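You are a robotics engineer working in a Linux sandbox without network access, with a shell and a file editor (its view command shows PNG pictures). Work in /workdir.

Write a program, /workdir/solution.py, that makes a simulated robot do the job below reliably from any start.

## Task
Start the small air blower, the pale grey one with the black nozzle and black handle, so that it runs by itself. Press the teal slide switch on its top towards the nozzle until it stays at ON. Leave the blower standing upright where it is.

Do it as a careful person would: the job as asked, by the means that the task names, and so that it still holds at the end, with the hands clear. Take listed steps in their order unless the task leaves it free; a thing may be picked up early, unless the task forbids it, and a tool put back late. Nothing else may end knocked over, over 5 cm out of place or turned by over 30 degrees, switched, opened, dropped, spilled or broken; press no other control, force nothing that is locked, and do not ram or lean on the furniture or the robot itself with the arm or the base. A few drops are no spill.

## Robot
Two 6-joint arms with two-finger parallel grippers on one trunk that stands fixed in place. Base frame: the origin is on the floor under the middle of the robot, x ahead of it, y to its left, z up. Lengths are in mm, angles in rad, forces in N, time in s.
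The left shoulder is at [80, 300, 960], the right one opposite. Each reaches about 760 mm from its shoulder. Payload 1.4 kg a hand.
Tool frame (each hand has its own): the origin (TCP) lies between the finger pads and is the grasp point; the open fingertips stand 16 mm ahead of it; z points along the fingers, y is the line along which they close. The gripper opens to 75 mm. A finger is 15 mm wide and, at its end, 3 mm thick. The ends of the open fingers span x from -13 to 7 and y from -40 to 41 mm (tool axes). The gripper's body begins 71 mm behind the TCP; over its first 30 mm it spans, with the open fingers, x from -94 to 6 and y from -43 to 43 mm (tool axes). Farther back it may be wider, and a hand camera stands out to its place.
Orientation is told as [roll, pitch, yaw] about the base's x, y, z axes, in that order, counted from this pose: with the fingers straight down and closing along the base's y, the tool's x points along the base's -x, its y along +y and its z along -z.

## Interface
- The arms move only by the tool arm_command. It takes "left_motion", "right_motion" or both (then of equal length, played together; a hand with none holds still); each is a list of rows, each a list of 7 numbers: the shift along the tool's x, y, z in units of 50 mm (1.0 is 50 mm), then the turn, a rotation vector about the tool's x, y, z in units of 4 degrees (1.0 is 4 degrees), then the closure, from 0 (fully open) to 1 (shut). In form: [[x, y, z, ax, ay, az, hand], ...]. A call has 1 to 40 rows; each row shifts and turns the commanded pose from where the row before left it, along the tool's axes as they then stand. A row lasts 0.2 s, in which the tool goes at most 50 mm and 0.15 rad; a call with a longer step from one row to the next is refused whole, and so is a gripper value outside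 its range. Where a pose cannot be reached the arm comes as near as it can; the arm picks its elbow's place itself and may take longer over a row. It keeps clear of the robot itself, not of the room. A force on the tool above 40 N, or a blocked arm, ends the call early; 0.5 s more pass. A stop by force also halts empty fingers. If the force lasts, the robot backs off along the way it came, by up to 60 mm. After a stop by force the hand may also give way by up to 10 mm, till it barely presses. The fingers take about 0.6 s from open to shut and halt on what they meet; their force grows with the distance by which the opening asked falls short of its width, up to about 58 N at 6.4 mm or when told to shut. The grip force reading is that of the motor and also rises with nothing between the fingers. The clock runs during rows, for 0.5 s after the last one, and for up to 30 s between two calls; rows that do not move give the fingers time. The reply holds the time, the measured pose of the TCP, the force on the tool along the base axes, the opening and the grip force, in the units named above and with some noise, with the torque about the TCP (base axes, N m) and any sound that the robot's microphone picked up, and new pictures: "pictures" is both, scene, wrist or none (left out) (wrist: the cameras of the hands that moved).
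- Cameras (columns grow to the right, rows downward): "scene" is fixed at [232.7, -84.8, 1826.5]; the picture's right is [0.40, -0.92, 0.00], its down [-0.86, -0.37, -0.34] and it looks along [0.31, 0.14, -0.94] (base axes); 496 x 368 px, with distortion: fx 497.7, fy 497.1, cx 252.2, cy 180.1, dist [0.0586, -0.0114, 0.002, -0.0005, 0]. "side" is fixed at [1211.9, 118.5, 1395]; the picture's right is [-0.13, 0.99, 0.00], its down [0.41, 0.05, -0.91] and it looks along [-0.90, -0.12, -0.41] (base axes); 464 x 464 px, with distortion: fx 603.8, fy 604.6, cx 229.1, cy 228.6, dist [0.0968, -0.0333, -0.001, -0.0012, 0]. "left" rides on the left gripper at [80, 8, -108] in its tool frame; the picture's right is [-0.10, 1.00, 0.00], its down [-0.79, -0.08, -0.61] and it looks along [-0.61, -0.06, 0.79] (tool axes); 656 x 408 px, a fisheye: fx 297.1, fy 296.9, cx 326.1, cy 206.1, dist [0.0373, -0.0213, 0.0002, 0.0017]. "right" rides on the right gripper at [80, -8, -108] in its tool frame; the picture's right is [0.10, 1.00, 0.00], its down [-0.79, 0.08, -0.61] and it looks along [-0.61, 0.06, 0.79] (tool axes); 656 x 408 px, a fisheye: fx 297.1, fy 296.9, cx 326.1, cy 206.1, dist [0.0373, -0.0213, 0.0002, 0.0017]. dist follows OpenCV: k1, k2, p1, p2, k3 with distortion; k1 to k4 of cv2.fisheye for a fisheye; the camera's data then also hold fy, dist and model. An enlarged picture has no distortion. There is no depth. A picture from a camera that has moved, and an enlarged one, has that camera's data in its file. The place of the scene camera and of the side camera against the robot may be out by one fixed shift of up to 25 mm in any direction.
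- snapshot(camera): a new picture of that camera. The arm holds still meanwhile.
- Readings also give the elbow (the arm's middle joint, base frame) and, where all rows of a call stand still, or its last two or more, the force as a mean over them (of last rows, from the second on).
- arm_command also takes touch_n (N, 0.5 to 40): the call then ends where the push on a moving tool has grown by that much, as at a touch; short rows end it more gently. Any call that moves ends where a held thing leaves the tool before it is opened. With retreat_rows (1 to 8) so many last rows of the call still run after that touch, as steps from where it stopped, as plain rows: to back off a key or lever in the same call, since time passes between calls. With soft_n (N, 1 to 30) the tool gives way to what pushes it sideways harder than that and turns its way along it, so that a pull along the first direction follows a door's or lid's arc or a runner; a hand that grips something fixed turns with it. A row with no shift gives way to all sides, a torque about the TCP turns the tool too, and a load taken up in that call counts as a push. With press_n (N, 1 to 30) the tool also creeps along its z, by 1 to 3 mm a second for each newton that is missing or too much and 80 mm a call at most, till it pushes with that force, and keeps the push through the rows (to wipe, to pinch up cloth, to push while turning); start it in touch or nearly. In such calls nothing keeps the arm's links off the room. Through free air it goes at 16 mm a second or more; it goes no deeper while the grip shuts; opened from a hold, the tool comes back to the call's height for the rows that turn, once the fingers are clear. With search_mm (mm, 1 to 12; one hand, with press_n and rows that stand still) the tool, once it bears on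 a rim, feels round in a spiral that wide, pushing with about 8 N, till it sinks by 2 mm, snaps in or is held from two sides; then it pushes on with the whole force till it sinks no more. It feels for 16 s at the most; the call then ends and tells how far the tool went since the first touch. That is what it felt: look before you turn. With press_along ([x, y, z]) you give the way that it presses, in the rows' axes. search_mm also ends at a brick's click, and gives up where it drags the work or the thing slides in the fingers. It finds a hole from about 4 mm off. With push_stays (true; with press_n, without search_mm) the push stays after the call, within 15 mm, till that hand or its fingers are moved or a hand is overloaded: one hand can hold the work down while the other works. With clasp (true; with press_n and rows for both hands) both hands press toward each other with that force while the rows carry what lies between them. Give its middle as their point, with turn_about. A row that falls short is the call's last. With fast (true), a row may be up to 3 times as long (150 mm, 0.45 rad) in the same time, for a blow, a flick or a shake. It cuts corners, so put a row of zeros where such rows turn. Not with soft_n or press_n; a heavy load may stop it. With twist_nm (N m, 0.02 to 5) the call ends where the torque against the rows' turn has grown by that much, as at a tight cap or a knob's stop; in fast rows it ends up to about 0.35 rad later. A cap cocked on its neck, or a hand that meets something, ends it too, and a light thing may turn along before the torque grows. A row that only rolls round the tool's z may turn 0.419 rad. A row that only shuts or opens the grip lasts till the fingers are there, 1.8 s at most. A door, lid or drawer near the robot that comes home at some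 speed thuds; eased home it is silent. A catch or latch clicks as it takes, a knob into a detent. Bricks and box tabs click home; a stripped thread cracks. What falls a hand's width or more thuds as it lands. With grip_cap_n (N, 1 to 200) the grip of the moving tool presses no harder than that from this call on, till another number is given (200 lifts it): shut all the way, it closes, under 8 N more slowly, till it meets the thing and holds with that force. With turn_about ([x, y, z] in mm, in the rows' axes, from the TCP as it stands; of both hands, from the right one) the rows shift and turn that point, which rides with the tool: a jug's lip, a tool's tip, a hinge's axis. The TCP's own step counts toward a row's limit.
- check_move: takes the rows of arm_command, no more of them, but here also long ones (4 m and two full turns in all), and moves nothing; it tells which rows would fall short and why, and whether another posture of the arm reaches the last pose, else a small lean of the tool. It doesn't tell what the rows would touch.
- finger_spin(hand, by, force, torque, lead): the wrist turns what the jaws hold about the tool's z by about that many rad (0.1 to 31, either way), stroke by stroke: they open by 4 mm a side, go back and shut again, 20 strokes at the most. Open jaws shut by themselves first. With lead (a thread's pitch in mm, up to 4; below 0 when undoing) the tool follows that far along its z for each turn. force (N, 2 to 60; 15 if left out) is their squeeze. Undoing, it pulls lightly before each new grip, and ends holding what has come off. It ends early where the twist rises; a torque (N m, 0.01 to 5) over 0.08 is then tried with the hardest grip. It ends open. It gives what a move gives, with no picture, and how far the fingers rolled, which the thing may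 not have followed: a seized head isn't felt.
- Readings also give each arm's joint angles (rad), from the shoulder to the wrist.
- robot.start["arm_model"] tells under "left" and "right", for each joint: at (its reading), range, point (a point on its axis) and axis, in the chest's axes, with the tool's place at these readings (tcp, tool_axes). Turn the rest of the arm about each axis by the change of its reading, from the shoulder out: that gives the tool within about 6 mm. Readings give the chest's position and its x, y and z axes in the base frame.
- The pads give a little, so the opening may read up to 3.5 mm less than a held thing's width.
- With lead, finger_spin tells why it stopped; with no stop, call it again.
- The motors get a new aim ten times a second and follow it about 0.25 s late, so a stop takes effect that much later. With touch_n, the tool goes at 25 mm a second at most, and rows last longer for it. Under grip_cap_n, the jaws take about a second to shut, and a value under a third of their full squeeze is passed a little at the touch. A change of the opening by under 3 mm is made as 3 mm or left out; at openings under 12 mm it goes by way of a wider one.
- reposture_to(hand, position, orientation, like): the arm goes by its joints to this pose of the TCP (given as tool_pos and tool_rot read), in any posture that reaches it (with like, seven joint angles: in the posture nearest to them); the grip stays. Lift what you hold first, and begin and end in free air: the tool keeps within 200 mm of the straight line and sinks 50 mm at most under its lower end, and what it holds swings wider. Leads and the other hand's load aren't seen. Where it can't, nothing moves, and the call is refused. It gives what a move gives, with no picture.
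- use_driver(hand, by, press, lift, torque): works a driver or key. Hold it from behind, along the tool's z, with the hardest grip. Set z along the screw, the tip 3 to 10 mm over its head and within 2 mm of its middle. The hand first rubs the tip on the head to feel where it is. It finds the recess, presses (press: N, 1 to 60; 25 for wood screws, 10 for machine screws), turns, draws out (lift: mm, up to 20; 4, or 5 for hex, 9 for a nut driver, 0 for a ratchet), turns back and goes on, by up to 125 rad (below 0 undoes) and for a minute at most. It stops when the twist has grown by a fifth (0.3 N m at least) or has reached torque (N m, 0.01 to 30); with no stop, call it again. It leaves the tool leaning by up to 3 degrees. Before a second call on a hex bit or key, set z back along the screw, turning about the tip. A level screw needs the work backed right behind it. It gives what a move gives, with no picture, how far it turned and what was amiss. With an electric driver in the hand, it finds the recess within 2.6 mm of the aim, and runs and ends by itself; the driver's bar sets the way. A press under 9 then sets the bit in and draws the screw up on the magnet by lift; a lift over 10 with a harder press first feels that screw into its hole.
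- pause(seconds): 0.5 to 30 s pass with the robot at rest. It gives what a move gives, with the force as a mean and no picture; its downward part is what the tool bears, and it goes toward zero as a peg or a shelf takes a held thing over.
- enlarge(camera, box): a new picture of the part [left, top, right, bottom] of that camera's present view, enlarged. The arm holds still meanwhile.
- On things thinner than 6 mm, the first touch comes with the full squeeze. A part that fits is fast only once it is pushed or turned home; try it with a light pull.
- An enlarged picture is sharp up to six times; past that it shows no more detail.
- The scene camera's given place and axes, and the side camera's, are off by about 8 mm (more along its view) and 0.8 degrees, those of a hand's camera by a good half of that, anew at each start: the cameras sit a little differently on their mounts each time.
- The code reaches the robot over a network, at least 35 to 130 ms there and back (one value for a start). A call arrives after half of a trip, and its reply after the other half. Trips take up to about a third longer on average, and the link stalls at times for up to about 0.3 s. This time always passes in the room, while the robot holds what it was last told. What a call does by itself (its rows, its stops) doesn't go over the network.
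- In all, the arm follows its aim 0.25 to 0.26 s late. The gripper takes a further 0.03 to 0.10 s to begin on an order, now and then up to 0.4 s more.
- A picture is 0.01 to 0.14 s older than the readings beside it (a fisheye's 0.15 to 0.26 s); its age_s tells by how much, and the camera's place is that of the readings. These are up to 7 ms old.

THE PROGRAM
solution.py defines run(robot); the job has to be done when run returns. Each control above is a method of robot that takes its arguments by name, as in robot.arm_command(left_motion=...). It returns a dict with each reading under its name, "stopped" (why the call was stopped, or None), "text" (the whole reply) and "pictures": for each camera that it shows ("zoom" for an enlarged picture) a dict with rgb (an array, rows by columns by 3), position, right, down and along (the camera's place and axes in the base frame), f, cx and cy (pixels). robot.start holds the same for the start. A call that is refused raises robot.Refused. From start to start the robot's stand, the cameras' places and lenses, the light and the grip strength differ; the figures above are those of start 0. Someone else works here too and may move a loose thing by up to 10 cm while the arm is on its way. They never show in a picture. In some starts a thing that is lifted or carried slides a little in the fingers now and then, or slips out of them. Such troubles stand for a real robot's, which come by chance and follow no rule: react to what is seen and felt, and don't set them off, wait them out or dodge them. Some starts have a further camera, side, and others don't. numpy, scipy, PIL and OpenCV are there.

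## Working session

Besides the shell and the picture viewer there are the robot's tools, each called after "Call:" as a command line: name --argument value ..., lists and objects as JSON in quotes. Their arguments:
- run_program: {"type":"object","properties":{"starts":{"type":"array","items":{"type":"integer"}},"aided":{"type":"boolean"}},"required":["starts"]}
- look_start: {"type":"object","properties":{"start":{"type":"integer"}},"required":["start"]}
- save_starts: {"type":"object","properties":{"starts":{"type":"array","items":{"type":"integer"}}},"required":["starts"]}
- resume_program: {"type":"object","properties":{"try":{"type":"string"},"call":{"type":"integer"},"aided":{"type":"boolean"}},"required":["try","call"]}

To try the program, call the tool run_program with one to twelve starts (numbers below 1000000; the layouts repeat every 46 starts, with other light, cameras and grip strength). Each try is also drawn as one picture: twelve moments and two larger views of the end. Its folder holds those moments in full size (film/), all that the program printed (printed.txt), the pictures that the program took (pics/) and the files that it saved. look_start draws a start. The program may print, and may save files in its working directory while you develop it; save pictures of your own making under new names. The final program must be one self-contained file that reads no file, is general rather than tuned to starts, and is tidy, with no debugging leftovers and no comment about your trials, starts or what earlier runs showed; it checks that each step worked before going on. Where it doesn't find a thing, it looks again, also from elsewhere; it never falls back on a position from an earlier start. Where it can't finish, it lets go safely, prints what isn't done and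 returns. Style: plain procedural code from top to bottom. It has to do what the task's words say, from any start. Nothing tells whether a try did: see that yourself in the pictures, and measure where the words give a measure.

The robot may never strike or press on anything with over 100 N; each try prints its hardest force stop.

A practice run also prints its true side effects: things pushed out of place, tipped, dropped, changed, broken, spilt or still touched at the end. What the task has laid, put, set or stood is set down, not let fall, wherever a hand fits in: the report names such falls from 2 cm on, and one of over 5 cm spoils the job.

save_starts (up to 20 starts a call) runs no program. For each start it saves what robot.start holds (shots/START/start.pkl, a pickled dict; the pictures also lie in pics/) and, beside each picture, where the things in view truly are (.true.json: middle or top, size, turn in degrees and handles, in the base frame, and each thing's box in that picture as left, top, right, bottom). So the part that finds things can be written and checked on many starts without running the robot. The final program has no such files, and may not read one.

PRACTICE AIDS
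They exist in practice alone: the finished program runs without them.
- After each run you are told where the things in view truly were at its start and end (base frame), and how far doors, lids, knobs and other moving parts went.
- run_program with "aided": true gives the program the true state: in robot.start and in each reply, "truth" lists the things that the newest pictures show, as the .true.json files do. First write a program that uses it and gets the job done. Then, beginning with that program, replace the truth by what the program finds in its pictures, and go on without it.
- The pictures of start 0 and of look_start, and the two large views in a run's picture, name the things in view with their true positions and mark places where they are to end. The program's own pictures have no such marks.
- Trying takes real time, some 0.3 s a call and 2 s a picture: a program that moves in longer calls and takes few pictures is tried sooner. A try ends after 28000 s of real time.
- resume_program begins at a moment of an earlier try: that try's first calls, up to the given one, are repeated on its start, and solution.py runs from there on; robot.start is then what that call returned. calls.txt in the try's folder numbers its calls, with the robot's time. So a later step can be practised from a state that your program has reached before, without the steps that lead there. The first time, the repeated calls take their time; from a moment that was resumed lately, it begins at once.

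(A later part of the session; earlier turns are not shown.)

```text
truly, at the end (base frame, mm): blower switch middle [520.0, 1.0, 918.0], slid to 12.0 (shut 0.0, open 12.0); large clear cup middle [695.0, -240.0, 819.0], turned -90.0 degrees; paper cup middle [695.0, -355.0, 794.0], turned -90.0 degrees; air blower middle [520.0, -22.0, 837.0], turned -90.0 degrees; magenta paint cup middle [680.0, 496.0, 813.0], turned -90.0 degrees; paper cup middle [680.0, 496.0, 794.0], turned -90.0 degrees; sponge middle [695.0, -110.0, 776.0]; plastic cup middle [800.0, -350.0, 807.0], turned -90.0 degrees; teal paint cup middle [684.0, 595.0, 813.0], turned -90.0 degrees; paper cup middle [684.0, 596.0, 794.0], turned -90.0 degrees; white paint cup middle [830.0, -250.0, 807.0], turned -90.0 degrees
truly, parts that move: blower switch slides from 0 (shut) to 12 (open) mm: 0 at the start, 0 to 12 on the way, 12 at the end
#8 knob0 [521.9  11.5 913. ] rot [  0.8  -3.8 -89.1] slide 0.1 match 0.84 knob 33 tips [-21.1  -0.3 169.4  51.9  -0.3 152.5] 0.2s
t26.9 r [515.2 -17.4 925.3] lag [ 1.  -2.4  7.4] F [0.8, 0.3, 0.5] op 74.9 0.1 q [ 630  490 1648  161 1943  520] [([520.0, 12.0, 918.0], 0.0), ([520.0, -23.0, 837.0], 0)] 
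  look#9 knob0 [521.7  11.9 913.1] rot [  1.   -3.7 -89. ] slide 0.1 match 0.83 knob 34 tips [-21.6  -0.6 163.7  51.4  -0.7 146.9] 0.2s
t28.4 r [516.5 -16.6 921.4] lag [ 1.6 -1.7  7.5] F [0.6, -0.1, 0.7] op 74.9 0.0 q [ 630  501 1649  150 1943  520] [([520.0, 12.0, 918.0], 0.0), ([520.0, -23.0, 837.0], 0)] 
  look#10 knob0 [523.   12.3 913.1] rot [  0.8  -4.  -89.6] slide 0.1 match 0.81 knob 35 tips [-22.2  -0.8 159.9  50.7  -0.1 142.8] 0.3s
t30.0 r [517.1 -16.1 919.3] lag [ 1.7 -0.6  8.9] F [-1.7, -1.2, 1.5] op 74.9 0.1 q [ 630  504 1658  133 1943  520] [([520.0, 12.0, 918.0], 0.0), ([520.0, -23.0, 837.0], 0)] 
  look#11 knob0 [522.8  12.3 913.1] rot [  0.3  -3.8 -89. ] slide -0.1 match 0.82 knob 41 tips [-22.8   0.1 158.   50.1   0.3 140.9] 0.3s
STRADDLE True [-22.9   0.1 158.   50.1   0.3 140.9] [ -9.5   0.1 154.9  36.8   0.3 144. ]
t33.9 r [517.8 -16.1 919.7] lag [ 2.4 -0.6  9.3] F [-0.2, -0.3, 1.6] op 48.6 14.6 q [ 630  504 1658  129 1946  518] [([520.0, 3.0, 918.0], 12.0), ([520.0, -21.0, 837.0], 1)] 
t36.7 r [518.  -16.8 918.7] lag [ 2.6 -1.3  8.3] F [-0.1, -1.5, 1.3] op 74.9 0.0 q [ 628  504 1658  129 1944  517] [([520.0, 1.0, 918.0], 12.0), ([520.0, -22.0, 837.0], 0)] 
t38.7 r [515.1 -18.1 946.2] lag [-0.3 -2.6 -9.2] F [-0.4, -1.2, -1.7] op 74.9 0.0 q [ 630  480 1562  283 1946  515] [([520.0, 1.0, 918.0], 12.0), ([520.0, -22.0, 837.0], 0)] 
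  look#12 knob0 [522.   11.7 913.9] rot [  0.8  -3.7 -88.6] slide 12.0 match 0.93 knob 38 tips [-19.8  -0.9 182.9  53.6  -1.6 167.7] 0.2s
t40.8 r [ 516.2  -16.8 1016.8] lag [ 0.8 -1.3 -8.6] F [-0.6, 0.2, -1.8] op 74.9 0.0 q [ 630  459 1312  553 1944  515] [([520.0, 1.0, 918.0], 12.0), ([520.0, -22.0, 837.0], 0)] 
t44.2 r [ 396.8 -300.4 1023.7] lag [-0.3 -0.6 -1.8] F [-2.5, 2.0, -2.4] op 74.9 0.0 q [ -66   72 1583 1152 1269 -716] [([520.0, 1.0, 918.0], 12.0), ([520.0, -22.0, 837.0], 0)] 
t46.8 r [ 395.  -301.   887.6] lag [-2.1 -1.2  2.1] F [-4.7, -1.0, -1.1] op 74.9 0.0 q [  -2  454 1635 1051 1569  -16] [([520.0, 1.0, 918.0], 12.0), ([520.0, -22.0, 837.0], 0)] 
  look#13 knob0 [519.2  32.1 957.1] rot [ -0.   -0.  -89.4] slide 12.3 match 0.79 knob 39 tips  1.3s
Done: the blower stands upright with its switch at ON.

start 4: the program ran to its end; ended at 43 s after 30 calls; force stops 0; side effects: none; picture: runs/009_start4/film.png
truly, at the start (base frame, mm): blower switch middle [570.0, 12.0, 918.0], slid to 0.0 (shut 0.0, open 12.0); air blower middle [570.0, -23.0, 837.0], turned -90.0 degrees; large clear cup middle [745.0, -240.0, 819.0], turned -90.0 degrees; paper cup middle [745.0, -355.0, 794.0], turned -90.0 degrees; magenta paint cup middle [730.0, 496.0, 813.0], turned -90.0 degrees; paper cup middle [730.0, 496.0, 794.0], turned -90.0 degrees; sponge middle [745.0, -110.0, 776.0]; toothpick middle [779.0, 141.0, 761.0], turned -94.0 degrees
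truly, at the end (base frame, mm): blower switch middle [570.0, 0.0, 918.0], slid to 12.0 (shut 0.0, open 12.0); air blower middle [570.0, -23.0, 837.0], turned -90.0 degrees; large clear cup middle [745.0, -240.0, 819.0], turned -90.0 degrees; paper cup middle [745.0, -355.0, 794.0], turned -90.0 degrees; magenta paint cup middle [730.0, 496.0, 813.0], turned -90.0 degrees; paper cup middle [730.0, 496.0, 794.0], turned -90.0 degrees; sponge middle [745.0, -110.0, 776.0]; toothpick middle [779.0, 141.0, 761.0], turned -94.0 degrees
truly, parts that move: blower switch slides from 0 (shut) to 12 (open) mm: 0 at the start, 0 to 12 on the way, 12 at the end
look#6 knob0 [567.8  18.2 933.9] rot [  5.   -0.6 -89.1] slide -0.3 match 0.84 knob 38 tips [-20.6   0.7 170.3  52.3   0.5 153.3] 0.3s
t22.2 r [562.1 -11.6 947.1] lag [0.4 1.5 7.8] F [0.8, -0.3, 2.0] op 74.9 0.0 q [ 581  574 1496  124 1902  490] [([570.0, 12.0, 918.0], 0.0), ([570.0, -23.0, 837.0], 0)] 
  look#7 knob0 [567.9  18.7 933.4] rot [  4.8  -0.6 -89.2] slide -0.2 match 0.84 knob 36 tips [-21.2   1.3 167.4  51.8   1.2 150.4] 0.2s
t23.8 r [561.2 -12.2 941. ] lag [0.2 0.2 6.2] F [-3.3, -2.3, -0.3] op 74.9 0.0 q [ 579  583 1496  127 1897  492] [([570.0, 12.0, 918.0], 0.0), ([570.0, -23.0, 837.0], 0)] 
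  look#8 knob0 [567.7  18.2 933.6] rot [  4.8  -0.6 -89.1] slide -0.2 match 0.85 knob 42 tips [-21.1  -0.1 160.9  51.9  -0.3 144.4] 0.2s
t25.4 r [561.3 -12.  936.5] lag [-0.2 -0.4  5.6] F [-1.8, -0.9, 0.3] op 74.9 0.0 q [ 579  590 1496  126 1897  492] [([570.0, 12.0, 918.0], 0.0), ([570.0, -23.0, 837.0], 0)] 
  look#9 knob0 [568.4  18.6 933. ] rot [  3.8  -0.6 -88.9] slide -0.4 match 0.83 knob 38 tips [-21.   -1.2 156.9  52.1  -1.2 140.5] 0.2s
STRADDLE True [-21.   -1.2 157.   52.2  -1.2 140.5] [ -7.6  -1.2 153.9  38.8  -1.2 143.5]
t29.1 r [563.  -12.4 938. ] lag [ 1.5 -0.8  7.1] F [-4.2, -2.5, -0.1] op 48.4 13.1 q [ 578  592 1497  117 1899  490] [([571.0, 0.0, 918.0], 12.0), ([571.0, -23.0, 837.0], 0)] 
t32.1 r [562.2 -11.3 936.8] lag [0.7 0.3 5.9] F [-3.0, -1.8, 0.3] op 74.9 0.1 q [ 579  592 1499  115 1897  490] [([570.0, 0.0, 918.0], 12.0), ([570.0, -23.0, 837.0], 0)] 
t34.2 r [561.  -12.  964.5] lag [ -0.5  -0.4 -11.4] F [0.2, 0.8, -2.0] op 74.9 0.0 q [ 579  578 1391  265 1897  489] [([570.0, 0.0, 918.0], 12.0), ([570.0, -23.0, 837.0], 0)] 
  look#10 knob0 [568.2  19.6 934.7] rot [  5.4  -0.6 -88.6] slide 11.9 match 0.94 knob 42 tips [-19.6   1.  182.5  53.7  -0.  167.1] 0.2s
t36.4 r [ 562.8  -11.4 1045.1] lag [ 1.3  0.2 -0.8] F [-1.5, -0.7, -0.9] op 74.9 0.1 q [ 579  564 1107  539 1895  489] [([570.0, 0.0, 918.0], 12.0), ([570.0, -23.0, 837.0], 0)] 
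t40.0 r [ 400.8 -300.5 1020.2] lag [ 1.6  1.1 -4.3] F [3.6, 0.4, 0.9] op 74.9 0.1 q [ -66   91 1576 1145 1269 -712] [([570.0, 0.0, 918.0], 12.0), ([570.0, -23.0, 837.0], 0)] 
t42.7 r [ 397.4 -301.7  884.9] lag [-1.8 -0.1  0.4] F [-4.4, -0.7, -0.9] op 74.9 0.1 q [  -7  457 1639 1033 1562  -14] [([570.0, 0.0, 918.0], 12.0), ([570.0, -23.0, 837.0], 0)] 
  look#11 knob0 [583.2  18.2 925.4] rot [  0.   -0.  -89.4] slide 12.0 match 0.75 knob 43 tips  1.3s
Done: the blower stands upright with its switch at ON.

start 5: the program ran to its end; ended at 43 s after 28 calls; force stops 0; side effects: none; picture: runs/009_start5/film.png
truly, at the start (base frame, mm): blower switch middle [620.0, 12.0, 918.0], slid to 0.0 (shut 0.0, open 12.0); air blower middle [620.0, -23.0, 837.0], turned -90.0 degrees; large clear cup middle [795.0, -240.0, 819.0], turned -90.0 degrees; paper cup middle [795.0, -355.0, 794.0], turned -90.0 degrees; magenta paint cup middle [780.0, 496.0, 813.0], turned -90.0 degrees; paper cup middle [780.0, 496.0, 794.0], turned -90.0 degrees
truly, at the end (base frame, mm): blower switch middle [620.0, 0.0, 918.0], slid to 12.0 (shut 0.0, open 12.0); air blower middle [620.0, -23.0, 837.0], turned -90.0 degrees; large clear cup middle [795.0, -240.0, 819.0], turned -90.0 degrees; paper cup middle [795.0, -355.0, 794.0], turned -90.0 degrees; magenta paint cup middle [780.0, 496.0, 813.0], turned -90.0 degrees; paper cup middle [780.0, 496.0, 794.0], turned -90.0 degrees
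truly, parts that move: blower switch slides from 0 (shut) to 12 (open) mm: 0 at the start, 0 to 12 on the way, 12 at the end
 knob0 [615.2  19.3 943. ] rot [  4.7   5.2 -90. ] slide 0.0 match 0.80 knob 35 tips [-23.7   3.4 186.3  49.3   3.4 169.2] 0.2s
t21.7 r [605.8 -12.7 959.1] lag [-0.2  1.5  8.9] F [0.3, 0.1, 1.8] op 75.0 0.2 q [ 543  637 1484 -110 1915  510] [([620.0, 12.0, 918.0], 0.0), ([620.0, -23.0, 837.0], 0)] 
  look#6 knob0 [615.7  17.4 942.4] rot [  3.9   5.2 -90.6] slide -0.7 match 0.82 knob 37 tips [-22.8  -0.3 174.9  50.2   0.7 157.7] 0.6s
t23.9 r [606.  -13.7 948.8] lag [-0.4  0.6  5.9] F [-2.3, -2.3, 0.7] op 75.0 0.1 q [ 543  654 1485 -110 1922  511] [([620.0, 12.0, 918.0], 0.0), ([620.0, -23.0, 837.0], 0)] 
  look#7 knob0 [614.9  16.8 942.7] rot [  4.6   5.4 -90.1] slide -0.6 match 0.92 knob 41 tips [-21.4   0.5 163.8  51.9  -0.1 147.7] 0.2s
t25.4 r [605.3 -12.9 941.5] lag [-1.2  0.3  2.5] F [-2.4, -1.2, 1.3] op 75.0 0.1 q [ 545  667 1485 -112 1923  511] [([620.0, 12.0, 918.0], 0.0), ([620.0, -23.0, 837.0], 0)] 
  look#8 knob0 [613.9  17.3 942.8] rot [  4.9   5.4 -90. ] slide -0.2 match 0.89 knob 34 tips [-20.9   0.1 156.1  52.4  -0.8 140.5] 0.2s
STRADDLE True [-20.9   0.1 156.1  52.4  -0.8 140.5] [ -7.5  -0.1 153.2  39.   -0.7 143.4]
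t29.3 r [606.6 -13.9 942.1] lag [ 0.1 -0.7  3.1] F [-1.7, -0.9, 0.4] op 48.1 13.1 q [ 545  668 1482 -112 1932  511] [([620.0, 0.0, 918.0], 12.0), ([620.0, -23.0, 837.0], 0)] 
t32.3 r [607.5 -13.1 943.7] lag [1.  0.1 4.7] F [-2.6, -2.2, 0.7] op 75.0 0.1 q [ 545  668 1482 -120 1932  511] [([620.0, 0.0, 918.0], 12.0), ([620.0, -23.0, 837.0], 0)] 
t34.4 r [605.4 -14.5 970.7] lag [ -1.1  -1.3 -13.3] F [1.2, 0.1, -2.6] op 75.0 0.0 q [ 545  637 1401   21 1932  511] [([620.0, 0.0, 918.0], 12.0), ([620.0, -23.0, 837.0], 0)] 
  look#9 knob0 [615.8  19.9 944.3] rot [  4.5   5.4 -90.3] slide 11.8 match 0.82 knob 37 tips [-19.2   0.8 183.5  54.3  -0.4 168.7] 0.2s
t36.5 r [ 607.4  -13.8 1043.2] lag [  0.9  -0.6 -10.8] F [-4.2, -2.6, -3.3] op 75.0 0.1 q [ 545  614 1150  290 1930  510] [([620.0, 0.0, 918.0], 12.0), ([620.0, -23.0, 837.0], 0)] 
t40.4 r [ 401.1 -298.5 1025.8] lag [ 1.5  1.8 -0.9] F [-2.5, 2.1, -3.1] op 75.0 0.0 q [ -61   96 1548 1169 1269 -709] [([620.0, 0.0, 918.0], 12.0), ([620.0, -23.0, 837.0], 0)] 
t43.0 r [ 398.4 -301.4  887.8] lag [-1.2 -1.1  1.1] F [-4.4, -0.6, -0.1] op 75.0 0.1 q [   0  454 1632 1040 1574  -17] [([620.0, 0.0, 918.0], 12.0), ([620.0, -23.0, 837.0], 0)] 
  look#10 knob0 [603.7  33.3 937.1] rot [ -0.    0.  -90.6] slide 12.7 match 0.82 knob 40 tips  0.5s
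Done: the blower stands upright with its switch at ON.

start 6: the program ran to its end; ended at 46 s after 32 calls; force stops 0; side effects: none; picture: runs/009_start6/film.png
truly, at the start (base frame, mm): blower switch middle [620.0, 62.0, 918.0], slid to 0.0 (shut 0.0, open 12.0); air blower middle [620.0, 27.0, 837.0], turned -90.0 degrees; paper cup middle [795.0, -305.0, 794.0], turned -90.0 degrees; large clear cup middle [795.0, -190.0, 819.0], turned -90.0 degrees
truly, at the end (base frame, mm): blower switch middle [620.0, 51.0, 918.0], slid to 12.0 (shut 0.0, open 12.0); air blower middle [620.0, 28.0, 837.0], turned -90.0 degrees; paper cup middle [795.0, -305.0, 794.0], turned -90.0 degrees; large clear cup middle [795.0, -190.0, 819.0], turned -90.0 degrees
truly, parts that move: blower switch slides from 0 (shut) to 12 (open) mm: 0 at the start, 0 to 12 on the way, 12 at the end

  look#7 knob0 [620.2  60.7 920.6] rot [  1.2   1.1 -91.2] slide 0.3 match 0.76 knob 35 tips [-23.3   1.1 169.1  49.9   1.4 152.6] 1.2s
t24.2 l [609.4  32.2 927.3] lag [ 1.4 -0.   8.6] F [0.7, -0.7, 2.4] op 75.0 0.0 q [ 620  752 1485 -267 2220   -5] [([620.0, 62.0, 918.0], 0.0), ([620.0, 27.0, 837.0], 0)] 
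  look#8 knob0 [620.1  60.9 920.5] rot [  1.3   0.9 -91.6] slide 0.4 match 0.74 knob 36 tips [-22.1   0.2 163.6  51.    1.  146.9] 1.0s
t26.5 l [609.1  32.3 922.4] lag [1.6 0.1 7.8] F [-1.0, 0.4, 1.1] op 75.0 0.1 q [ 620  759 1494 -281 2220   -5] [([620.0, 62.0, 918.0], 0.0), ([620.0, 27.0, 837.0], 0)] 
  look#9 knob0 [620.9  60.5 920.5] rot [  0.8   1.  -91.6] slide 0.2 match 0.69 knob 38 tips [-22.5  -1.1 158.8  50.6  -0.  142.1] 1.1s
t28.8 l [609.8  31.6 920.2] lag [ 1.7 -0.1  8.2] F [-1.2, 1.8, 2.3] op 75.0 0.1 q [ 620  766 1494 -291 2220   -5] [([620.0, 62.0, 918.0], 0.0), ([620.0, 27.0, 837.0], 0)] 
  look#10 knob0 [622.   60.1 920.6] rot [  0.3   1.2 -92.6] slide -0.2 match 0.73 knob 37 tips [-22.1  -1.6 156.5  51.    0.7 140. ] 1.1s
STRADDLE True [-22.1  -1.6 156.5  51.    0.7 140. ] [ -8.7  -1.1 153.5  37.6   0.3 143. ]
t33.2 l [610.   30.9 919.8] lag [ 1.9 -0.8  7.8] F [-0.2, 0.4, 2.3] op 48.7 14.4 q [ 620  768 1494 -293 2217   -9] [([620.0, 50.0, 918.0], 12.0), ([620.0, 27.0, 837.0], 0)] 
t36.1 l [609.9  31.1 920.2] lag [ 1.8 -0.6  8.2] F [0.1, -0.1, 2.5] op 74.8 0.0 q [ 621  768 1494 -297 2222   -9] [([620.0, 51.0, 918.0], 12.0), ([620.0, 28.0, 837.0], 0)] 
t38.1 l [608.7  32.9 945.7] lag [  0.6   1.2 -11.3] F [-0.4, 0.9, -2.0] op 74.8 0.1 q [ 620  728 1428 -155 2222  -10] [([620.0, 51.0, 918.0], 12.0), ([620.0, 28.0, 837.0], 0)] 
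  look#11 knob0 [620.6  62.7 921.5] rot [  1.    0.8 -91.8] slide 12.3 match 0.85 knob 28 tips [-21.2  -0.7 181.7  51.3  -0.1 163.2] 0.2s
t40.1 l [ 608.7   32.6 1014.9] lag [  0.6   0.9 -12.1] F [-1.0, 2.4, -4.5] op 74.8 0.1 q [ 620  663 1255   84 2222  -10] [([620.0, 51.0, 918.0], 12.0), ([620.0, 28.0, 837.0], 0)] 
t43.7 l [ 396.3  300.2 1023.2] lag [-1.2 -0.5 -1.9] F [-2.3, -1.8, -2.6] op 74.8 0.0 q [ -65   68 1590 1147 1272 -707] [([620.0, 51.0, 918.0], 12.0), ([620.0, 28.0, 837.0], 0)] 
t46.3 l [395.9 301.4 886.6] lag [-1.6  0.7  1.5] F [-4.1, 0.8, -0.5] op 74.8 0.1 q [  -2  457 1634 1047 1571  -12] [([620.0, 51.0, 918.0], 12.0), ([620.0, 28.0, 837.0], 0)] 
  look#12 knob0 [628.5  58.9 944.5] rot [ -0.1   0.1 -90.2] slide 12.5 match 0.83 knob 23 tips  0.8s
Done: the blower stands upright with its switch at ON.

start 7: the program ran to its end; ended at 43 s after 30 calls; force stops 0; side effects: none; picture: runs/009_start7/film.png
truly, at the start (base frame, mm): blower switch middle [570.0, 62.0, 918.0], slid to 0.0 (shut 0.0, open 12.0); air blower middle [570.0, 27.0, 837.0], turned -90.0 degrees; paper cup middle [745.0, -305.0, 794.0], turned -90.0 degrees; large clear cup middle [745.0, -190.0, 819.0], turned -90.0 degrees; magenta paint cup middle [730.0, 546.0, 813.0], turned -90.0 degrees; paper cup middle [730.0, 546.0, 794.0], turned -90.0 degrees; sponge middle [745.0, -60.0, 776.0]
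truly, at the end (base frame, mm): blower switch middle [570.0, 51.0, 918.0], slid to 12.0 (shut 0.0, open 12.0); air blower middle [570.0, 28.0, 837.0], turned -91.0 degrees; paper cup middle [745.0, -305.0, 794.0], turned -90.0 degrees; large clear cup middle [745.0, -190.0, 819.0], turned -90.0 degrees; magenta paint cup middle [730.0, 546.0, 813.0], turned -90.0 degrees; paper cup middle [730.0, 546.0, 794.0], turned -90.0 degrees; sponge middle [745.0, -60.0, 776.0]
truly, parts that move: blower switch slides from 0 (shut) to 12 (open) mm: 0 at the start, 0 to 12 on the way, 12 at the end
ok#6 knob0 [569.7  68.5 934.4] rot [  1.1   3.7 -93.4] slide -0.9 match 0.89 knob 31 tips [-23.3   0.6 175.3  49.9   1.  158.6] 0.2s
t22.3 r [560.2  38.1 943.9] lag [-1.   3.1  9.2] F [0.1, 0.7, 1.2] op 75.1 0.1 q [ 696  661 1438   33 2096  632] [([570.0, 62.0, 918.0], 0.0), ([570.0, 27.0, 837.0], 0)] 
  look#7 knob0 [568.5  67.5 934.7] rot [  2.5   3.9 -93. ] slide -0.6 match 0.91 knob 36 tips [-22.    2.5 165.6  51.3   1.2 149.3] 0.2s
t23.8 r [558.5  37.8 938.9] lag [-1.   2.4  8.2] F [0.2, 0.6, 1.7] op 75.1 0.1 q [ 696  661 1456   17 2096  632] [([570.0, 62.0, 918.0], 0.0), ([570.0, 27.0, 837.0], 0)] 
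  look#8 knob0 [567.2  67.9 935.1] rot [  3.3   4.  -92.6] slide -0.4 match 0.91 knob 39 tips [-21.    1.9 160.3  52.3   0.1 144.2] 0.2s
t25.3 r [558.   38.2 935.6] lag [-0.8  1.4  8.9] F [0.8, 0.3, 2.5] op 75.1 0.0 q [ 698  665 1464    5 2096  634] [([570.0, 62.0, 918.0], 0.0), ([570.0, 27.0, 837.0], 0)] 
  look#9 knob0 [566.2  68.2 935.1] rot [  3.8   4.  -92.5] slide -0.2 match 0.84 knob 31 tips [-20.8   2.3 156.9  52.5   0.1 140.8] 0.2s
STRADDLE True [-20.8   2.3 156.9  52.4   0.1 140.8] [ -7.4   1.9 154.   39.    0.5 143.8]
t29.3 r [558.4  38.4 934.8] lag [-0.4  1.6  8.1] F [-1.6, -0.7, 1.3] op 48.8 8.1 q [ 698  667 1464    0 2100  639] [([571.0, 51.0, 918.0], 12.0), ([570.0, 28.0, 837.0], 0)] 
t32.3 r [558.5  38.  934.5] lag [-0.3  1.2  7.8] F [-3.2, -3.3, 1.3] op 74.7 0.0 q [ 698  668 1464    2 2100  639] [([570.0, 51.0, 918.0], 12.0), ([570.0, 28.0, 837.0], 0)] 
t34.3 r [557.6  35.8 961. ] lag [ -1.2  -1.  -10.7] F [-0.4, -0.9, -2.9] op 74.7 0.0 q [ 696  646 1370  150 2100  637] [([570.0, 51.0, 918.0], 12.0), ([570.0, 28.0, 837.0], 0)] 
  look#10 knob0 [569.4  69.9 936. ] rot [  3.7   3.9 -94. ] slide 11.6 match 0.82 knob 38 tips [-17.9   0.4 180.9  55.3  -0.7 166. ] 0.2s
t36.3 r [ 559.1   38.5 1035.1] lag [ 0.3  1.7 -6.6] F [-2.3, -3.1, -4.1] op 74.7 0.1 q [ 696  632 1100  428 2098  637] [([570.0, 51.0, 918.0], 12.0), ([570.0, 28.0, 837.0], 0)] 
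t40.1 r [ 398.9 -298.4 1022.8] lag [ 0.7  1.4 -2.6] F [-1.8, 1.4, -1.9] op 74.7 0.0 q [ -61   79 1580 1147 1271 -709] [([570.0, 51.0, 918.0], 12.0), ([570.0, 28.0, 837.0], 0)] 
t42.9 r [ 396.  -298.8  888.5] lag [-2.2  1.   3.1] F [-4.3, -0.4, -0.3] op 74.7 0.0 q [   5  452 1634 1049 1573   -7] [([570.0, 51.0, 918.0], 12.0), ([570.0, 28.0, 837.0], 0)] 
  look#11 knob0 [590.1  65.1 944.9] rot [  0.    0.1 -90.7] slide 12.5 match 0.82 knob 39 tips  0.4s
Done: the blower stands upright with its switch at ON.

start 9: the program ran to its end; ended at 47 s after 40 calls; force stops 0; side effects: none; picture: runs/009_start9/film.png
truly, at the start (base frame, mm): blower switch middle [570.0, 12.0, 918.0], slid to 0.0 (shut 0.0, open 12.0); air blower middle [570.0, -23.0, 837.0], turned -90.0 degrees; large clear cup middle [745.0, -240.0, 819.0], turned -90.0 degrees; paper cup middle [745.0, -355.0, 794.0], turned -90.0 degrees; magenta paint cup middle [730.0, 496.0, 813.0], turned -90.0 degrees; paper cup middle [730.0, 496.0, 794.0], turned -90.0 degrees; sponge middle [745.0, -110.0, 776.0]
truly, at the end (base frame, mm): blower switch middle [571.0, 0.0, 918.0], slid to 12.0 (shut 0.0, open 12.0); air blower middle [571.0, -23.0, 837.0], turned -89.0 degrees; large clear cup middle [745.0, -240.0, 819.0], turned -90.0 degrees; paper cup middle [745.0, -355.0, 794.0], turned -90.0 degrees; magenta paint cup middle [730.0, 496.0, 813.0], turned -90.0 degrees; paper cup middle [730.0, 496.0, 794.0], turned -90.0 degrees; sponge middle [745.0, -110.0, 776.0]; toothpick middle [779.0, 141.0, 761.0], turned -94.0 degrees
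truly, parts that move: blower switch slides from 0 (shut) to 12 (open) mm: 0 at the start, 0 to 12 on the way, 12 at the end
37.0], 0)] 
  look#11 knob0 [571.7  12.2 914.9] rot [  1.8  -2.6 -89. ] slide 0.2 match 0.82 knob 42 tips [-23.3  -0.7 159.6  49.7  -0.5 142.9] 0.2s
t27.6 r [568.  -15.5 924.5] lag [-0.2  0.3  7.6] F [-1.7, -0.8, 1.5] op 74.9 0.0 q [ 567  635 1450  159 1888  478] [([570.0, 12.0, 918.0], 0.0), ([570.0, -23.0, 837.0], 0)] 
  look#12 knob0 [571.8  10.9 914.9] rot [  1.6  -2.7 -89.1] slide 0.1 match 0.84 knob 43 tips [-24.8   2.2 162.3  48.    2.7 144.8] 0.3s
t29.1 r [566.5 -17.1 920.8] lag [0.7 1.7 3.8] F [5.6, 4.3, 2.4] op 74.9 0.0 q [ 565  635 1464  150 1888  478] [([570.0, 12.0, 918.0], 0.0), ([570.0, -23.0, 837.0], 0)] 
  look#13 knob0 [572.   10.4 914.8] rot [  1.7  -2.7 -89.1] slide 0.2 match 0.84 knob 43 tips [-23.9   0.3 158.6  49.    0.6 141.3] 0.3s
t30.6 r [568.  -17.8 920. ] lag [2.6 3.1 5. ] F [2.5, 2.4, 0.7] op 74.9 0.1 q [ 564  635 1477  127 1888  476] [([570.0, 12.0, 918.0], 0.0), ([570.0, -23.0, 837.0], 0)] 
  look#14 knob0 [573.2  10.4 914.8] rot [  0.7  -2.9 -89.6] slide 0.1 match 0.86 knob 45 tips [-23.2   0.6 158.   49.5   2.  140.1] 0.2s
STRADDLE True [-23.3   0.6 158.   49.5   2.  140.1] [ -9.9   0.9 154.7  36.2   1.7 143.4]
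t34.1 r [569.9 -18.4 919.5] lag [4.5 2.5 4.5] F [3.2, 1.6, 1.3] op 49.0 15.0 q [ 562  634 1491  101 1890  473] [([571.0, 2.0, 918.0], 12.0), ([571.0, -22.0, 837.0], 1)] 
t36.8 r [569.5 -19.1 919.1] lag [4.1 1.8 4.1] F [0.8, 0.3, 0.9] op 74.9 0.0 q [ 562  634 1489  108 1892  471] [([571.0, 0.0, 918.0], 12.0), ([571.0, -23.0, 837.0], 0)] 
t38.8 r [564.7 -22.5 948. ] lag [ -0.7  -1.6 -12. ] F [0.5, 1.0, -1.9] op 74.9 0.0 q [ 560  606 1386  281 1890  469] [([571.0, 0.0, 918.0], 12.0), ([571.0, -23.0, 837.0], 0)] 
  look#15 knob0 [572.7  10.  915.4] rot [  1.1  -2.7 -88.5] slide 11.5 match 0.89 knob 30 tips [-17.6  -1.6 184.1  55.6  -2.3 168.3] 0.2s
t40.8 r [ 565.1  -21.4 1022.5] lag [-0.3 -0.5 -7.5] F [0.8, 0.8, -1.7] op 74.9 0.1 q [ 562  593 1110  564 1890  469] [([571.0, 0.0, 918.0], 12.0), ([571.0, -23.0, 837.0], 0)] 
t44.4 r [ 398.8 -300.8 1022.7] lag [ 2.1  0.3 -1.9] F [2.2, 1.7, 0.0] op 74.9 0.1 q [ -66   75 1583 1143 1271 -710] [([571.0, 0.0, 918.0], 12.0), ([571.0, -23.0, 837.0], 0)] 
t47.0 r [ 392.3 -300.   884.8] lag [-4.4  1.1  0.2] F [-4.2, -1.2, -1.3] op 74.9 0.2 q [  -5  452 1649 1044 1559   -5] [([571.0, 0.0, 918.0], 12.0), ([571.0, -23.0, 837.0], 0)] 
  look#16 knob0 [575.9   9.7 935.4] rot [  0.    0.2 -89.7] slide 12.8 match 0.85 knob 35 tips  0.5s
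Done: the blower stands upright with its switch at ON.

start 10: the program ran to its end; ended at 46 s after 36 calls; force stops 0; side effects: none; picture: runs/009_start10/film.png
truly, at the start (base frame, mm): blower switch middle [620.0, 12.0, 918.0], slid to 0.0 (shut 0.0, open 12.0); air blower middle [620.0, -23.0, 837.0], turned -90.0 degrees; large clear cup middle [795.0, -240.0, 819.0], turned -90.0 degrees; paper cup middle [795.0, -355.0, 794.0], turned -90.0 degrees; magenta paint cup middle [780.0, 496.0, 813.0], turned -90.0 degrees; paper cup middle [780.0, 496.0, 794.0], turned -90.0 degrees
truly, at the end (base frame, mm): blower switch middle [621.0, 2.0, 918.0], slid to 12.0 (shut 0.0, open 12.0); air blower middle [621.0, -21.0, 837.0], turned -91.0 degrees; large clear cup middle [795.0, -240.0, 819.0], turned -90.0 degrees; paper cup middle [795.0, -355.0, 794.0], turned -90.0 degrees; magenta paint cup middle [780.0, 496.0, 813.0], turned -90.0 degrees; paper cup middle [780.0, 496.0, 794.0], turned -90.0 degrees
truly, parts that move: blower switch slides from 0 (shut) to 12 (open) mm: 0 at the start, 0 to 12 on the way, 12 at the end
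 
  look#9 knob0 [620.   11.2 923.7] rot [  2.5   1.5 -89.9] slide -0.4 match 0.89 knob 38 tips [-22.2   1.6 156.8  51.2   0.1 141.5] 0.1s
t25.8 r [612.8 -17.5 925.9] lag [-1.1 -0.3  5.8] F [-1.4, -1.1, 0.6] op 75.0 0.1 q [ 538  731 1381    2 1932  476] [([620.0, 12.0, 918.0], 0.0), ([620.0, -23.0, 837.0], 0)] 
  look#10 knob0 [619.8  11.5 923.7] rot [  2.7   1.5 -90.1] slide -0.4 match 0.89 knob 38 tips [-22.2   1.7 156.8  51.2   0.3 141.4] 0.2s
t27.2 r [613.4 -17.  926.5] lag [0.5 0.2 7.7] F [-0.3, 0.2, 1.6] op 75.0 0.0 q [ 538  731 1382   -5 1932  476] [([620.0, 12.0, 918.0], 0.0), ([620.0, -23.0, 837.0], 0)] 
  look#11 knob0 [620.1  11.6 923.6] rot [  2.6   1.5 -90.1] slide -0.4 match 0.88 knob 39 tips [-22.6   2.1 157.6  50.7   0.8 142.1] 0.2s
t28.6 r [613.  -16.7 924.1] lag [1.5 0.9 7.3] F [2.2, 1.8, 1.8] op 75.0 0.2 q [ 538  731 1396  -24 1934  476] [([620.0, 12.0, 918.0], 0.0), ([620.0, -23.0, 837.0], 0)] 
  look#12 knob0 [619.6  12.3 923.8] rot [  2.7   1.5 -90.1] slide -0.4 match 0.86 knob 35 tips [-22.2   2.1 155.1  51.2   0.9 139.4] 0.2s
STRADDLE True [-22.2   2.1 155.1  51.2   0.9 139.4] [ -8.7   1.9 152.2  37.7   1.1 142.3]
t32.4 r [613.5 -16.5 924.5] lag [2.  1.1 7.7] F [2.6, 0.8, 1.7] op 48.6 12.0 q [ 539  731 1403  -37 1939  482] [([621.0, 2.0, 918.0], 12.0), ([621.0, -21.0, 837.0], 0)] 
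t35.4 r [613.6 -17.5 923.8] lag [2.1 0.1 7. ] F [-0.9, -0.5, -0.6] op 74.4 0.0 q [ 538  731 1403  -37 1941  482] [([621.0, 2.0, 918.0], 12.0), ([621.0, -21.0, 837.0], 0)] 
t37.3 r [611.8 -18.8 948.9] lag [  0.3  -1.2 -12.9] F [0.1, -0.5, -2.5] op 74.4 0.1 q [ 538  710 1309  113 1939  482] [([621.0, 2.0, 918.0], 12.0), ([621.0, -21.0, 837.0], 0)] 
  look#13 knob0 [621.9  14.3 924.8] rot [  2.4   1.5 -91.3] slide 11.8 match 0.82 knob 38 tips [-18.3  -0.3 178.3  54.7  -0.8 163.8] 0.2s
t39.4 r [ 613.6  -18.5 1023.1] lag [ 2.1 -0.9 -8.7] F [-1.1, -1.6, -1.8] op 74.4 0.1 q [ 536  689 1051  387 1939  480] [([621.0, 2.0, 918.0], 12.0), ([621.0, -21.0, 837.0], 0)] 
t43.1 r [ 399.9 -297.7 1021.7] lag [ 2.2  0.  -2.3] F [5.9, 0.0, 2.5] op 74.4 0.1 q [ -56   79 1585 1136 1276 -698] [([621.0, 2.0, 918.0], 12.0), ([621.0, -21.0, 837.0], 0)] 
t45.7 r [ 395.8 -297.   886.1] lag [-1.9  0.7  2.1] F [-6.5, -0.7, -0.8] op 74.4 0.0 q [   5  457 1637 1044 1560   -5] [([621.0, 2.0, 918.0], 12.0), ([621.0, -21.0, 837.0], 0)] 
  look#14 knob0 [616.2  14.7 936.7] rot [  0.   -0.2 -89.8] slide 12.2 match 0.79 knob 44 tips  1.1s
Done: the blower stands upright with its switch at ON.

start 11: the program ran to its end; ended at 67 s after 54 calls; force stops 0; side effects: none; picture: runs/009_start11/film.png
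truly, at the start (base frame, mm): blower switch middle [620.0, 62.0, 918.0], slid to 0.0 (shut 0.0, open 12.0); air blower middle [620.0, 27.0, 837.0], turned -90.0 degrees; paper cup middle [795.0, -305.0, 794.0], turned -90.0 degrees; large clear cup middle [795.0, -190.0, 819.0], turned -90.0 degrees
truly, at the end (base frame, mm): blower switch middle [620.0, 51.0, 918.0], slid to 12.0 (shut 0.0, open 12.0); air blower middle [620.0, 28.0, 837.0], turned -91.0 degrees; paper cup middle [795.0, -305.0, 794.0], turned -90.0 degrees; large clear cup middle [795.0, -190.0, 819.0], turned -90.0 degrees
truly, parts that move: blower switch slides from 0 (shut) to 12 (open) mm: 0 at the start, 0 to 12 on the way, 12 at the end
8 knob0 [621.5  63.1 921.6] rot [  0.3   1.5 -89.8] slide -0.1 match 0.83 knob 32 tips [-23.3  -0.4 167.4  49.7   0.3 150.4] 0.2s
t47.1 r [612.   34.7 928.5] lag [ 2.5 -1.4  9.1] F [0.3, -0.9, 1.8] op 75.0 0.1 q [ 646  806 1379 -232 2089  466] [([620.0, 62.0, 918.0], 0.0), ([620.0, 27.0, 837.0], 0)] 
  look#19 knob0 [622.4  62.8 921.7] rot [ -0.4   1.6 -89.8] slide -0.5 match 0.80 knob 36 tips [-23.1  -0.2 163.8  50.    0.1 147.1] 0.2s
t48.5 r [611.8  34.3 925.7] lag [ 2.3 -0.8 10.3] F [1.7, 0.2, 2.4] op 75.0 0.0 q [ 646  810 1388 -244 2089  466] [([620.0, 62.0, 918.0], 0.0), ([620.0, 27.0, 837.0], 0)] 
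  look#20 knob0 [622.8  62.5 921.7] rot [ -0.6   1.6 -89.7] slide -0.6 match 0.79 knob 38 tips [-22.9  -0.8 161.   50.2  -0.6 144.3] 0.6s
t50.3 r [611.6  34.1 921.7] lag [ 1.5 -0.2 10.3] F [-0.1, 0.4, 1.8] op 75.0 0.1 q [ 646  815 1395 -257 2089  466] [([620.0, 62.0, 918.0], 0.0), ([620.0, 27.0, 837.0], 0)] 
  look#21 knob0 [623.2  62.2 921.9] rot [ -0.9   1.7 -89.8] slide -0.5 match 0.80 knob 36 tips [-22.9  -1.4 156.8  50.2  -0.9 140.2] 0.2s
STRADDLE True [-22.9  -1.4 156.8  50.2  -0.9 140.2] [ -9.5  -1.3 153.8  36.8  -1.  143.2]
t54.0 r [612.1  33.  920.7] lag [ 2.  -1.3  9.3] F [-0.6, -0.5, 1.2] op 48.8 11.5 q [ 646  817 1398 -264 2096  464] [([620.0, 51.0, 918.0], 12.0), ([620.0, 28.0, 837.0], 0)] 
t56.9 r [612.3  34.2 920.9] lag [ 2.2 -0.1  9.5] F [-1.2, -1.2, 1.2] op 74.5 0.1 q [ 646  817 1398 -269 2091  464] [([620.0, 51.0, 918.0], 12.0), ([620.0, 28.0, 837.0], 0)] 
t58.9 r [609.8  32.1 944.4] lag [ -0.3  -2.2 -12. ] F [0.3, -0.7, -2.3] op 74.5 0.0 q [ 646  778 1337 -129 2091  464] [([620.0, 51.0, 918.0], 12.0), ([620.0, 28.0, 837.0], 0)] 
  look#22 knob0 [622.6  63.8 922.9] rot [ -0.5   1.7 -90.2] slide 12.1 match 0.83 knob 38 tips [-19.5  -2.8 177.5  53.4  -2.6 162.5] 0.2s
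t60.9 r [ 611.    32.7 1013.5] lag [  0.9  -1.6 -12.9] F [0.1, 0.4, -1.6] op 74.5 0.0 q [ 644  730 1141  117 2089  463] [([620.0, 51.0, 918.0], 12.0), ([620.0, 28.0, 837.0], 0)] 
t64.8 r [ 398.6 -298.  1021.4] lag [ 1.3 -0.4 -3. ] F [0.5, -0.2, -1.1] op 74.5 0.1 q [ -58   80 1583 1145 1272 -702] [([620.0, 51.0, 918.0], 12.0), ([620.0, 28.0, 837.0], 0)] 
t67.4 r [ 396.  -298.2  886.8] lag [-1.3 -0.6  2.4] F [-5.2, -0.8, -0.9] op 74.5 0.0 q [   0  456 1635 1045 1555  -12] [([620.0, 51.0, 918.0], 12.0), ([620.0, 28.0, 837.0], 0)] 
  look#23 knob0 [639.4  44.5 915.2] rot [  0.  -0. -91.] slide 12.1 match 0.82 knob 45 tips  0.5s
Done: the blower stands upright with its switch at ON.

start 12: the program ran to its end; ended at 44 s after 32 calls; force stops 0; side effects: none; picture: runs/009_start12/film.png
truly, at the start (base frame, mm): blower switch middle [570.0, 62.0, 918.0], slid to 0.0 (shut 0.0, open 12.0); air blower middle [570.0, 27.0, 837.0], turned -90.0 degrees; paper cup middle [745.0, -305.0, 794.0], turned -90.0 degrees; large clear cup middle [745.0, -190.0, 819.0], turned -90.0 degrees; magenta paint cup middle [730.0, 546.0, 813.0], turned -90.0 degrees; paper cup middle [730.0, 546.0, 794.0], turned -90.0 degrees; sponge middle [745.0, -60.0, 776.0]
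truly, at the end (base frame, mm): blower switch middle [570.0, 50.0, 918.0], slid to 12.0 (shut 0.0, open 12.0); air blower middle [570.0, 27.0, 837.0], turned -90.0 degrees; paper cup middle [745.0, -305.0, 794.0], turned -90.0 degrees; large clear cup middle [745.0, -190.0, 819.0], turned -90.0 degrees; toothpick middle [779.0, 191.0, 761.0], turned -94.0 degrees; magenta paint cup middle [730.0, 546.0, 813.0], turned -90.0 degrees; paper cup middle [730.0, 546.0, 794.0], turned -90.0 degrees; sponge middle [745.0, -60.0, 776.0]
truly, parts that move: blower switch slides from 0 (shut) to 12 (open) mm: 0 at the start, 0 to 12 on the way, 12 at the end
37.0], 0)] 
  look#7 knob0 [575.3  56.4 910.7] rot [ -2.2   0.1 -89. ] slide -0.5 match 0.94 knob 36 tips [-21.8   0.6 163.8  51.5  -0.  147.8] 0.2s
t23.3 r [568.3  27.2 920.3] lag [2.2 1.1 8.8] F [0.4, 0.3, 1.1] op 75.1 0.0 q [ 653  709 1396   86 2001  545] [([570.0, 62.0, 918.0], 0.0), ([570.0, 27.0, 837.0], 0)] 
  look#8 knob0 [574.8  56.5 910.7] rot [ -1.7   0.1 -88.9] slide -0.5 match 0.95 knob 41 tips [-22.1   1.3 163.4  51.3   0.4 147.4] 0.2s
t24.8 r [567.4  27.  916.5] lag [2.3 0.9 8.9] F [-0.4, 0.5, 2.3] op 75.1 0.1 q [ 653  712 1403   79 2001  546] [([570.0, 62.0, 918.0], 0.0), ([570.0, 27.0, 837.0], 0)] 
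  look#9 knob0 [574.2  56.8 910.8] rot [ -1.2   0.1 -88.9] slide -0.4 match 0.94 knob 38 tips [-21.6   1.1 159.4  51.8  -0.1 143.6] 0.2s
t26.2 r [566.4  27.  913. ] lag [1.8 0.3 9.1] F [0.6, 0.0, 3.1] op 75.1 0.1 q [ 654  714 1415   66 2001  546] [([570.0, 62.0, 918.0], 0.0), ([570.0, 27.0, 837.0], 0)] 
  look#10 knob0 [574.1  57.4 910.9] rot [ -1.1   0.1 -88.9] slide -0.5 match 0.92 knob 30 tips [-20.9   0.2 155.8  52.5  -0.8 140. ] 0.2s
STRADDLE True [-20.9   0.2 155.8  52.4  -0.8 140. ] [ -7.5   0.  152.9  39.   -0.6 142.9]
t30.1 r [567.1  26.7 912.4] lag [ 2.5 -0.   8.5] F [-3.4, -2.3, 0.2] op 48.9 8.3 q [ 653  716 1417   61 2004  555] [([570.0, 50.0, 918.0], 12.0), ([570.0, 27.0, 837.0], 0)] 
t33.0 r [567.6  27.  913.2] lag [3.  0.3 9.3] F [-0.8, -1.0, 1.9] op 74.8 0.1 q [ 653  716 1415   59 2005  555] [([570.0, 50.0, 918.0], 12.0), ([570.0, 27.0, 837.0], 0)] 
t35.0 r [564.5  24.9 937.7] lag [ -0.1  -1.8 -11.2] F [-1.1, 0.1, -1.9] op 74.8 0.1 q [ 653  691 1330  206 2004  555] [([570.0, 50.0, 918.0], 12.0), ([570.0, 27.0, 837.0], 0)] 
  look#11 knob0 [572.5  57.8 911.8] rot [ -0.9   0.2 -89.2] slide 11.7 match 0.84 knob 35 tips [-18.2  -0.4 178.9  55.1  -2.1 164.2] 0.2s
t37.0 r [ 566.1   25.6 1009.4] lag [ 1.5 -1.1 -9.5] F [0.0, 0.1, -1.2] op 74.8 0.0 q [ 653  672 1079  475 2004  555] [([570.0, 50.0, 918.0], 12.0), ([570.0, 27.0, 837.0], 0)] 
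t40.8 r [ 396.7 -299.4 1020.6] lag [-0.6  0.9 -4.6] F [-1.5, 2.3, -3.1] op 74.8 0.0 q [ -59   79 1587 1148 1279 -700] [([570.0, 50.0, 918.0], 12.0), ([570.0, 27.0, 837.0], 0)] 
t43.4 r [ 395.3 -300.7  886.1] lag [-2.  -0.4  0.9] F [0.0, 0.0, 0.4] op 74.8 0.1 q [   0  459 1635 1047 1573   -5] [([570.0, 50.0, 918.0], 12.0), ([570.0, 27.0, 837.0], 0)] 
  look#12 knob0 [582.5  65.1 932. ] rot [  0.   -0.1 -89.7] slide 12.2 match 0.91 knob 46 tips  0.5s
Done: the blower stands upright with its switch at ON.
```

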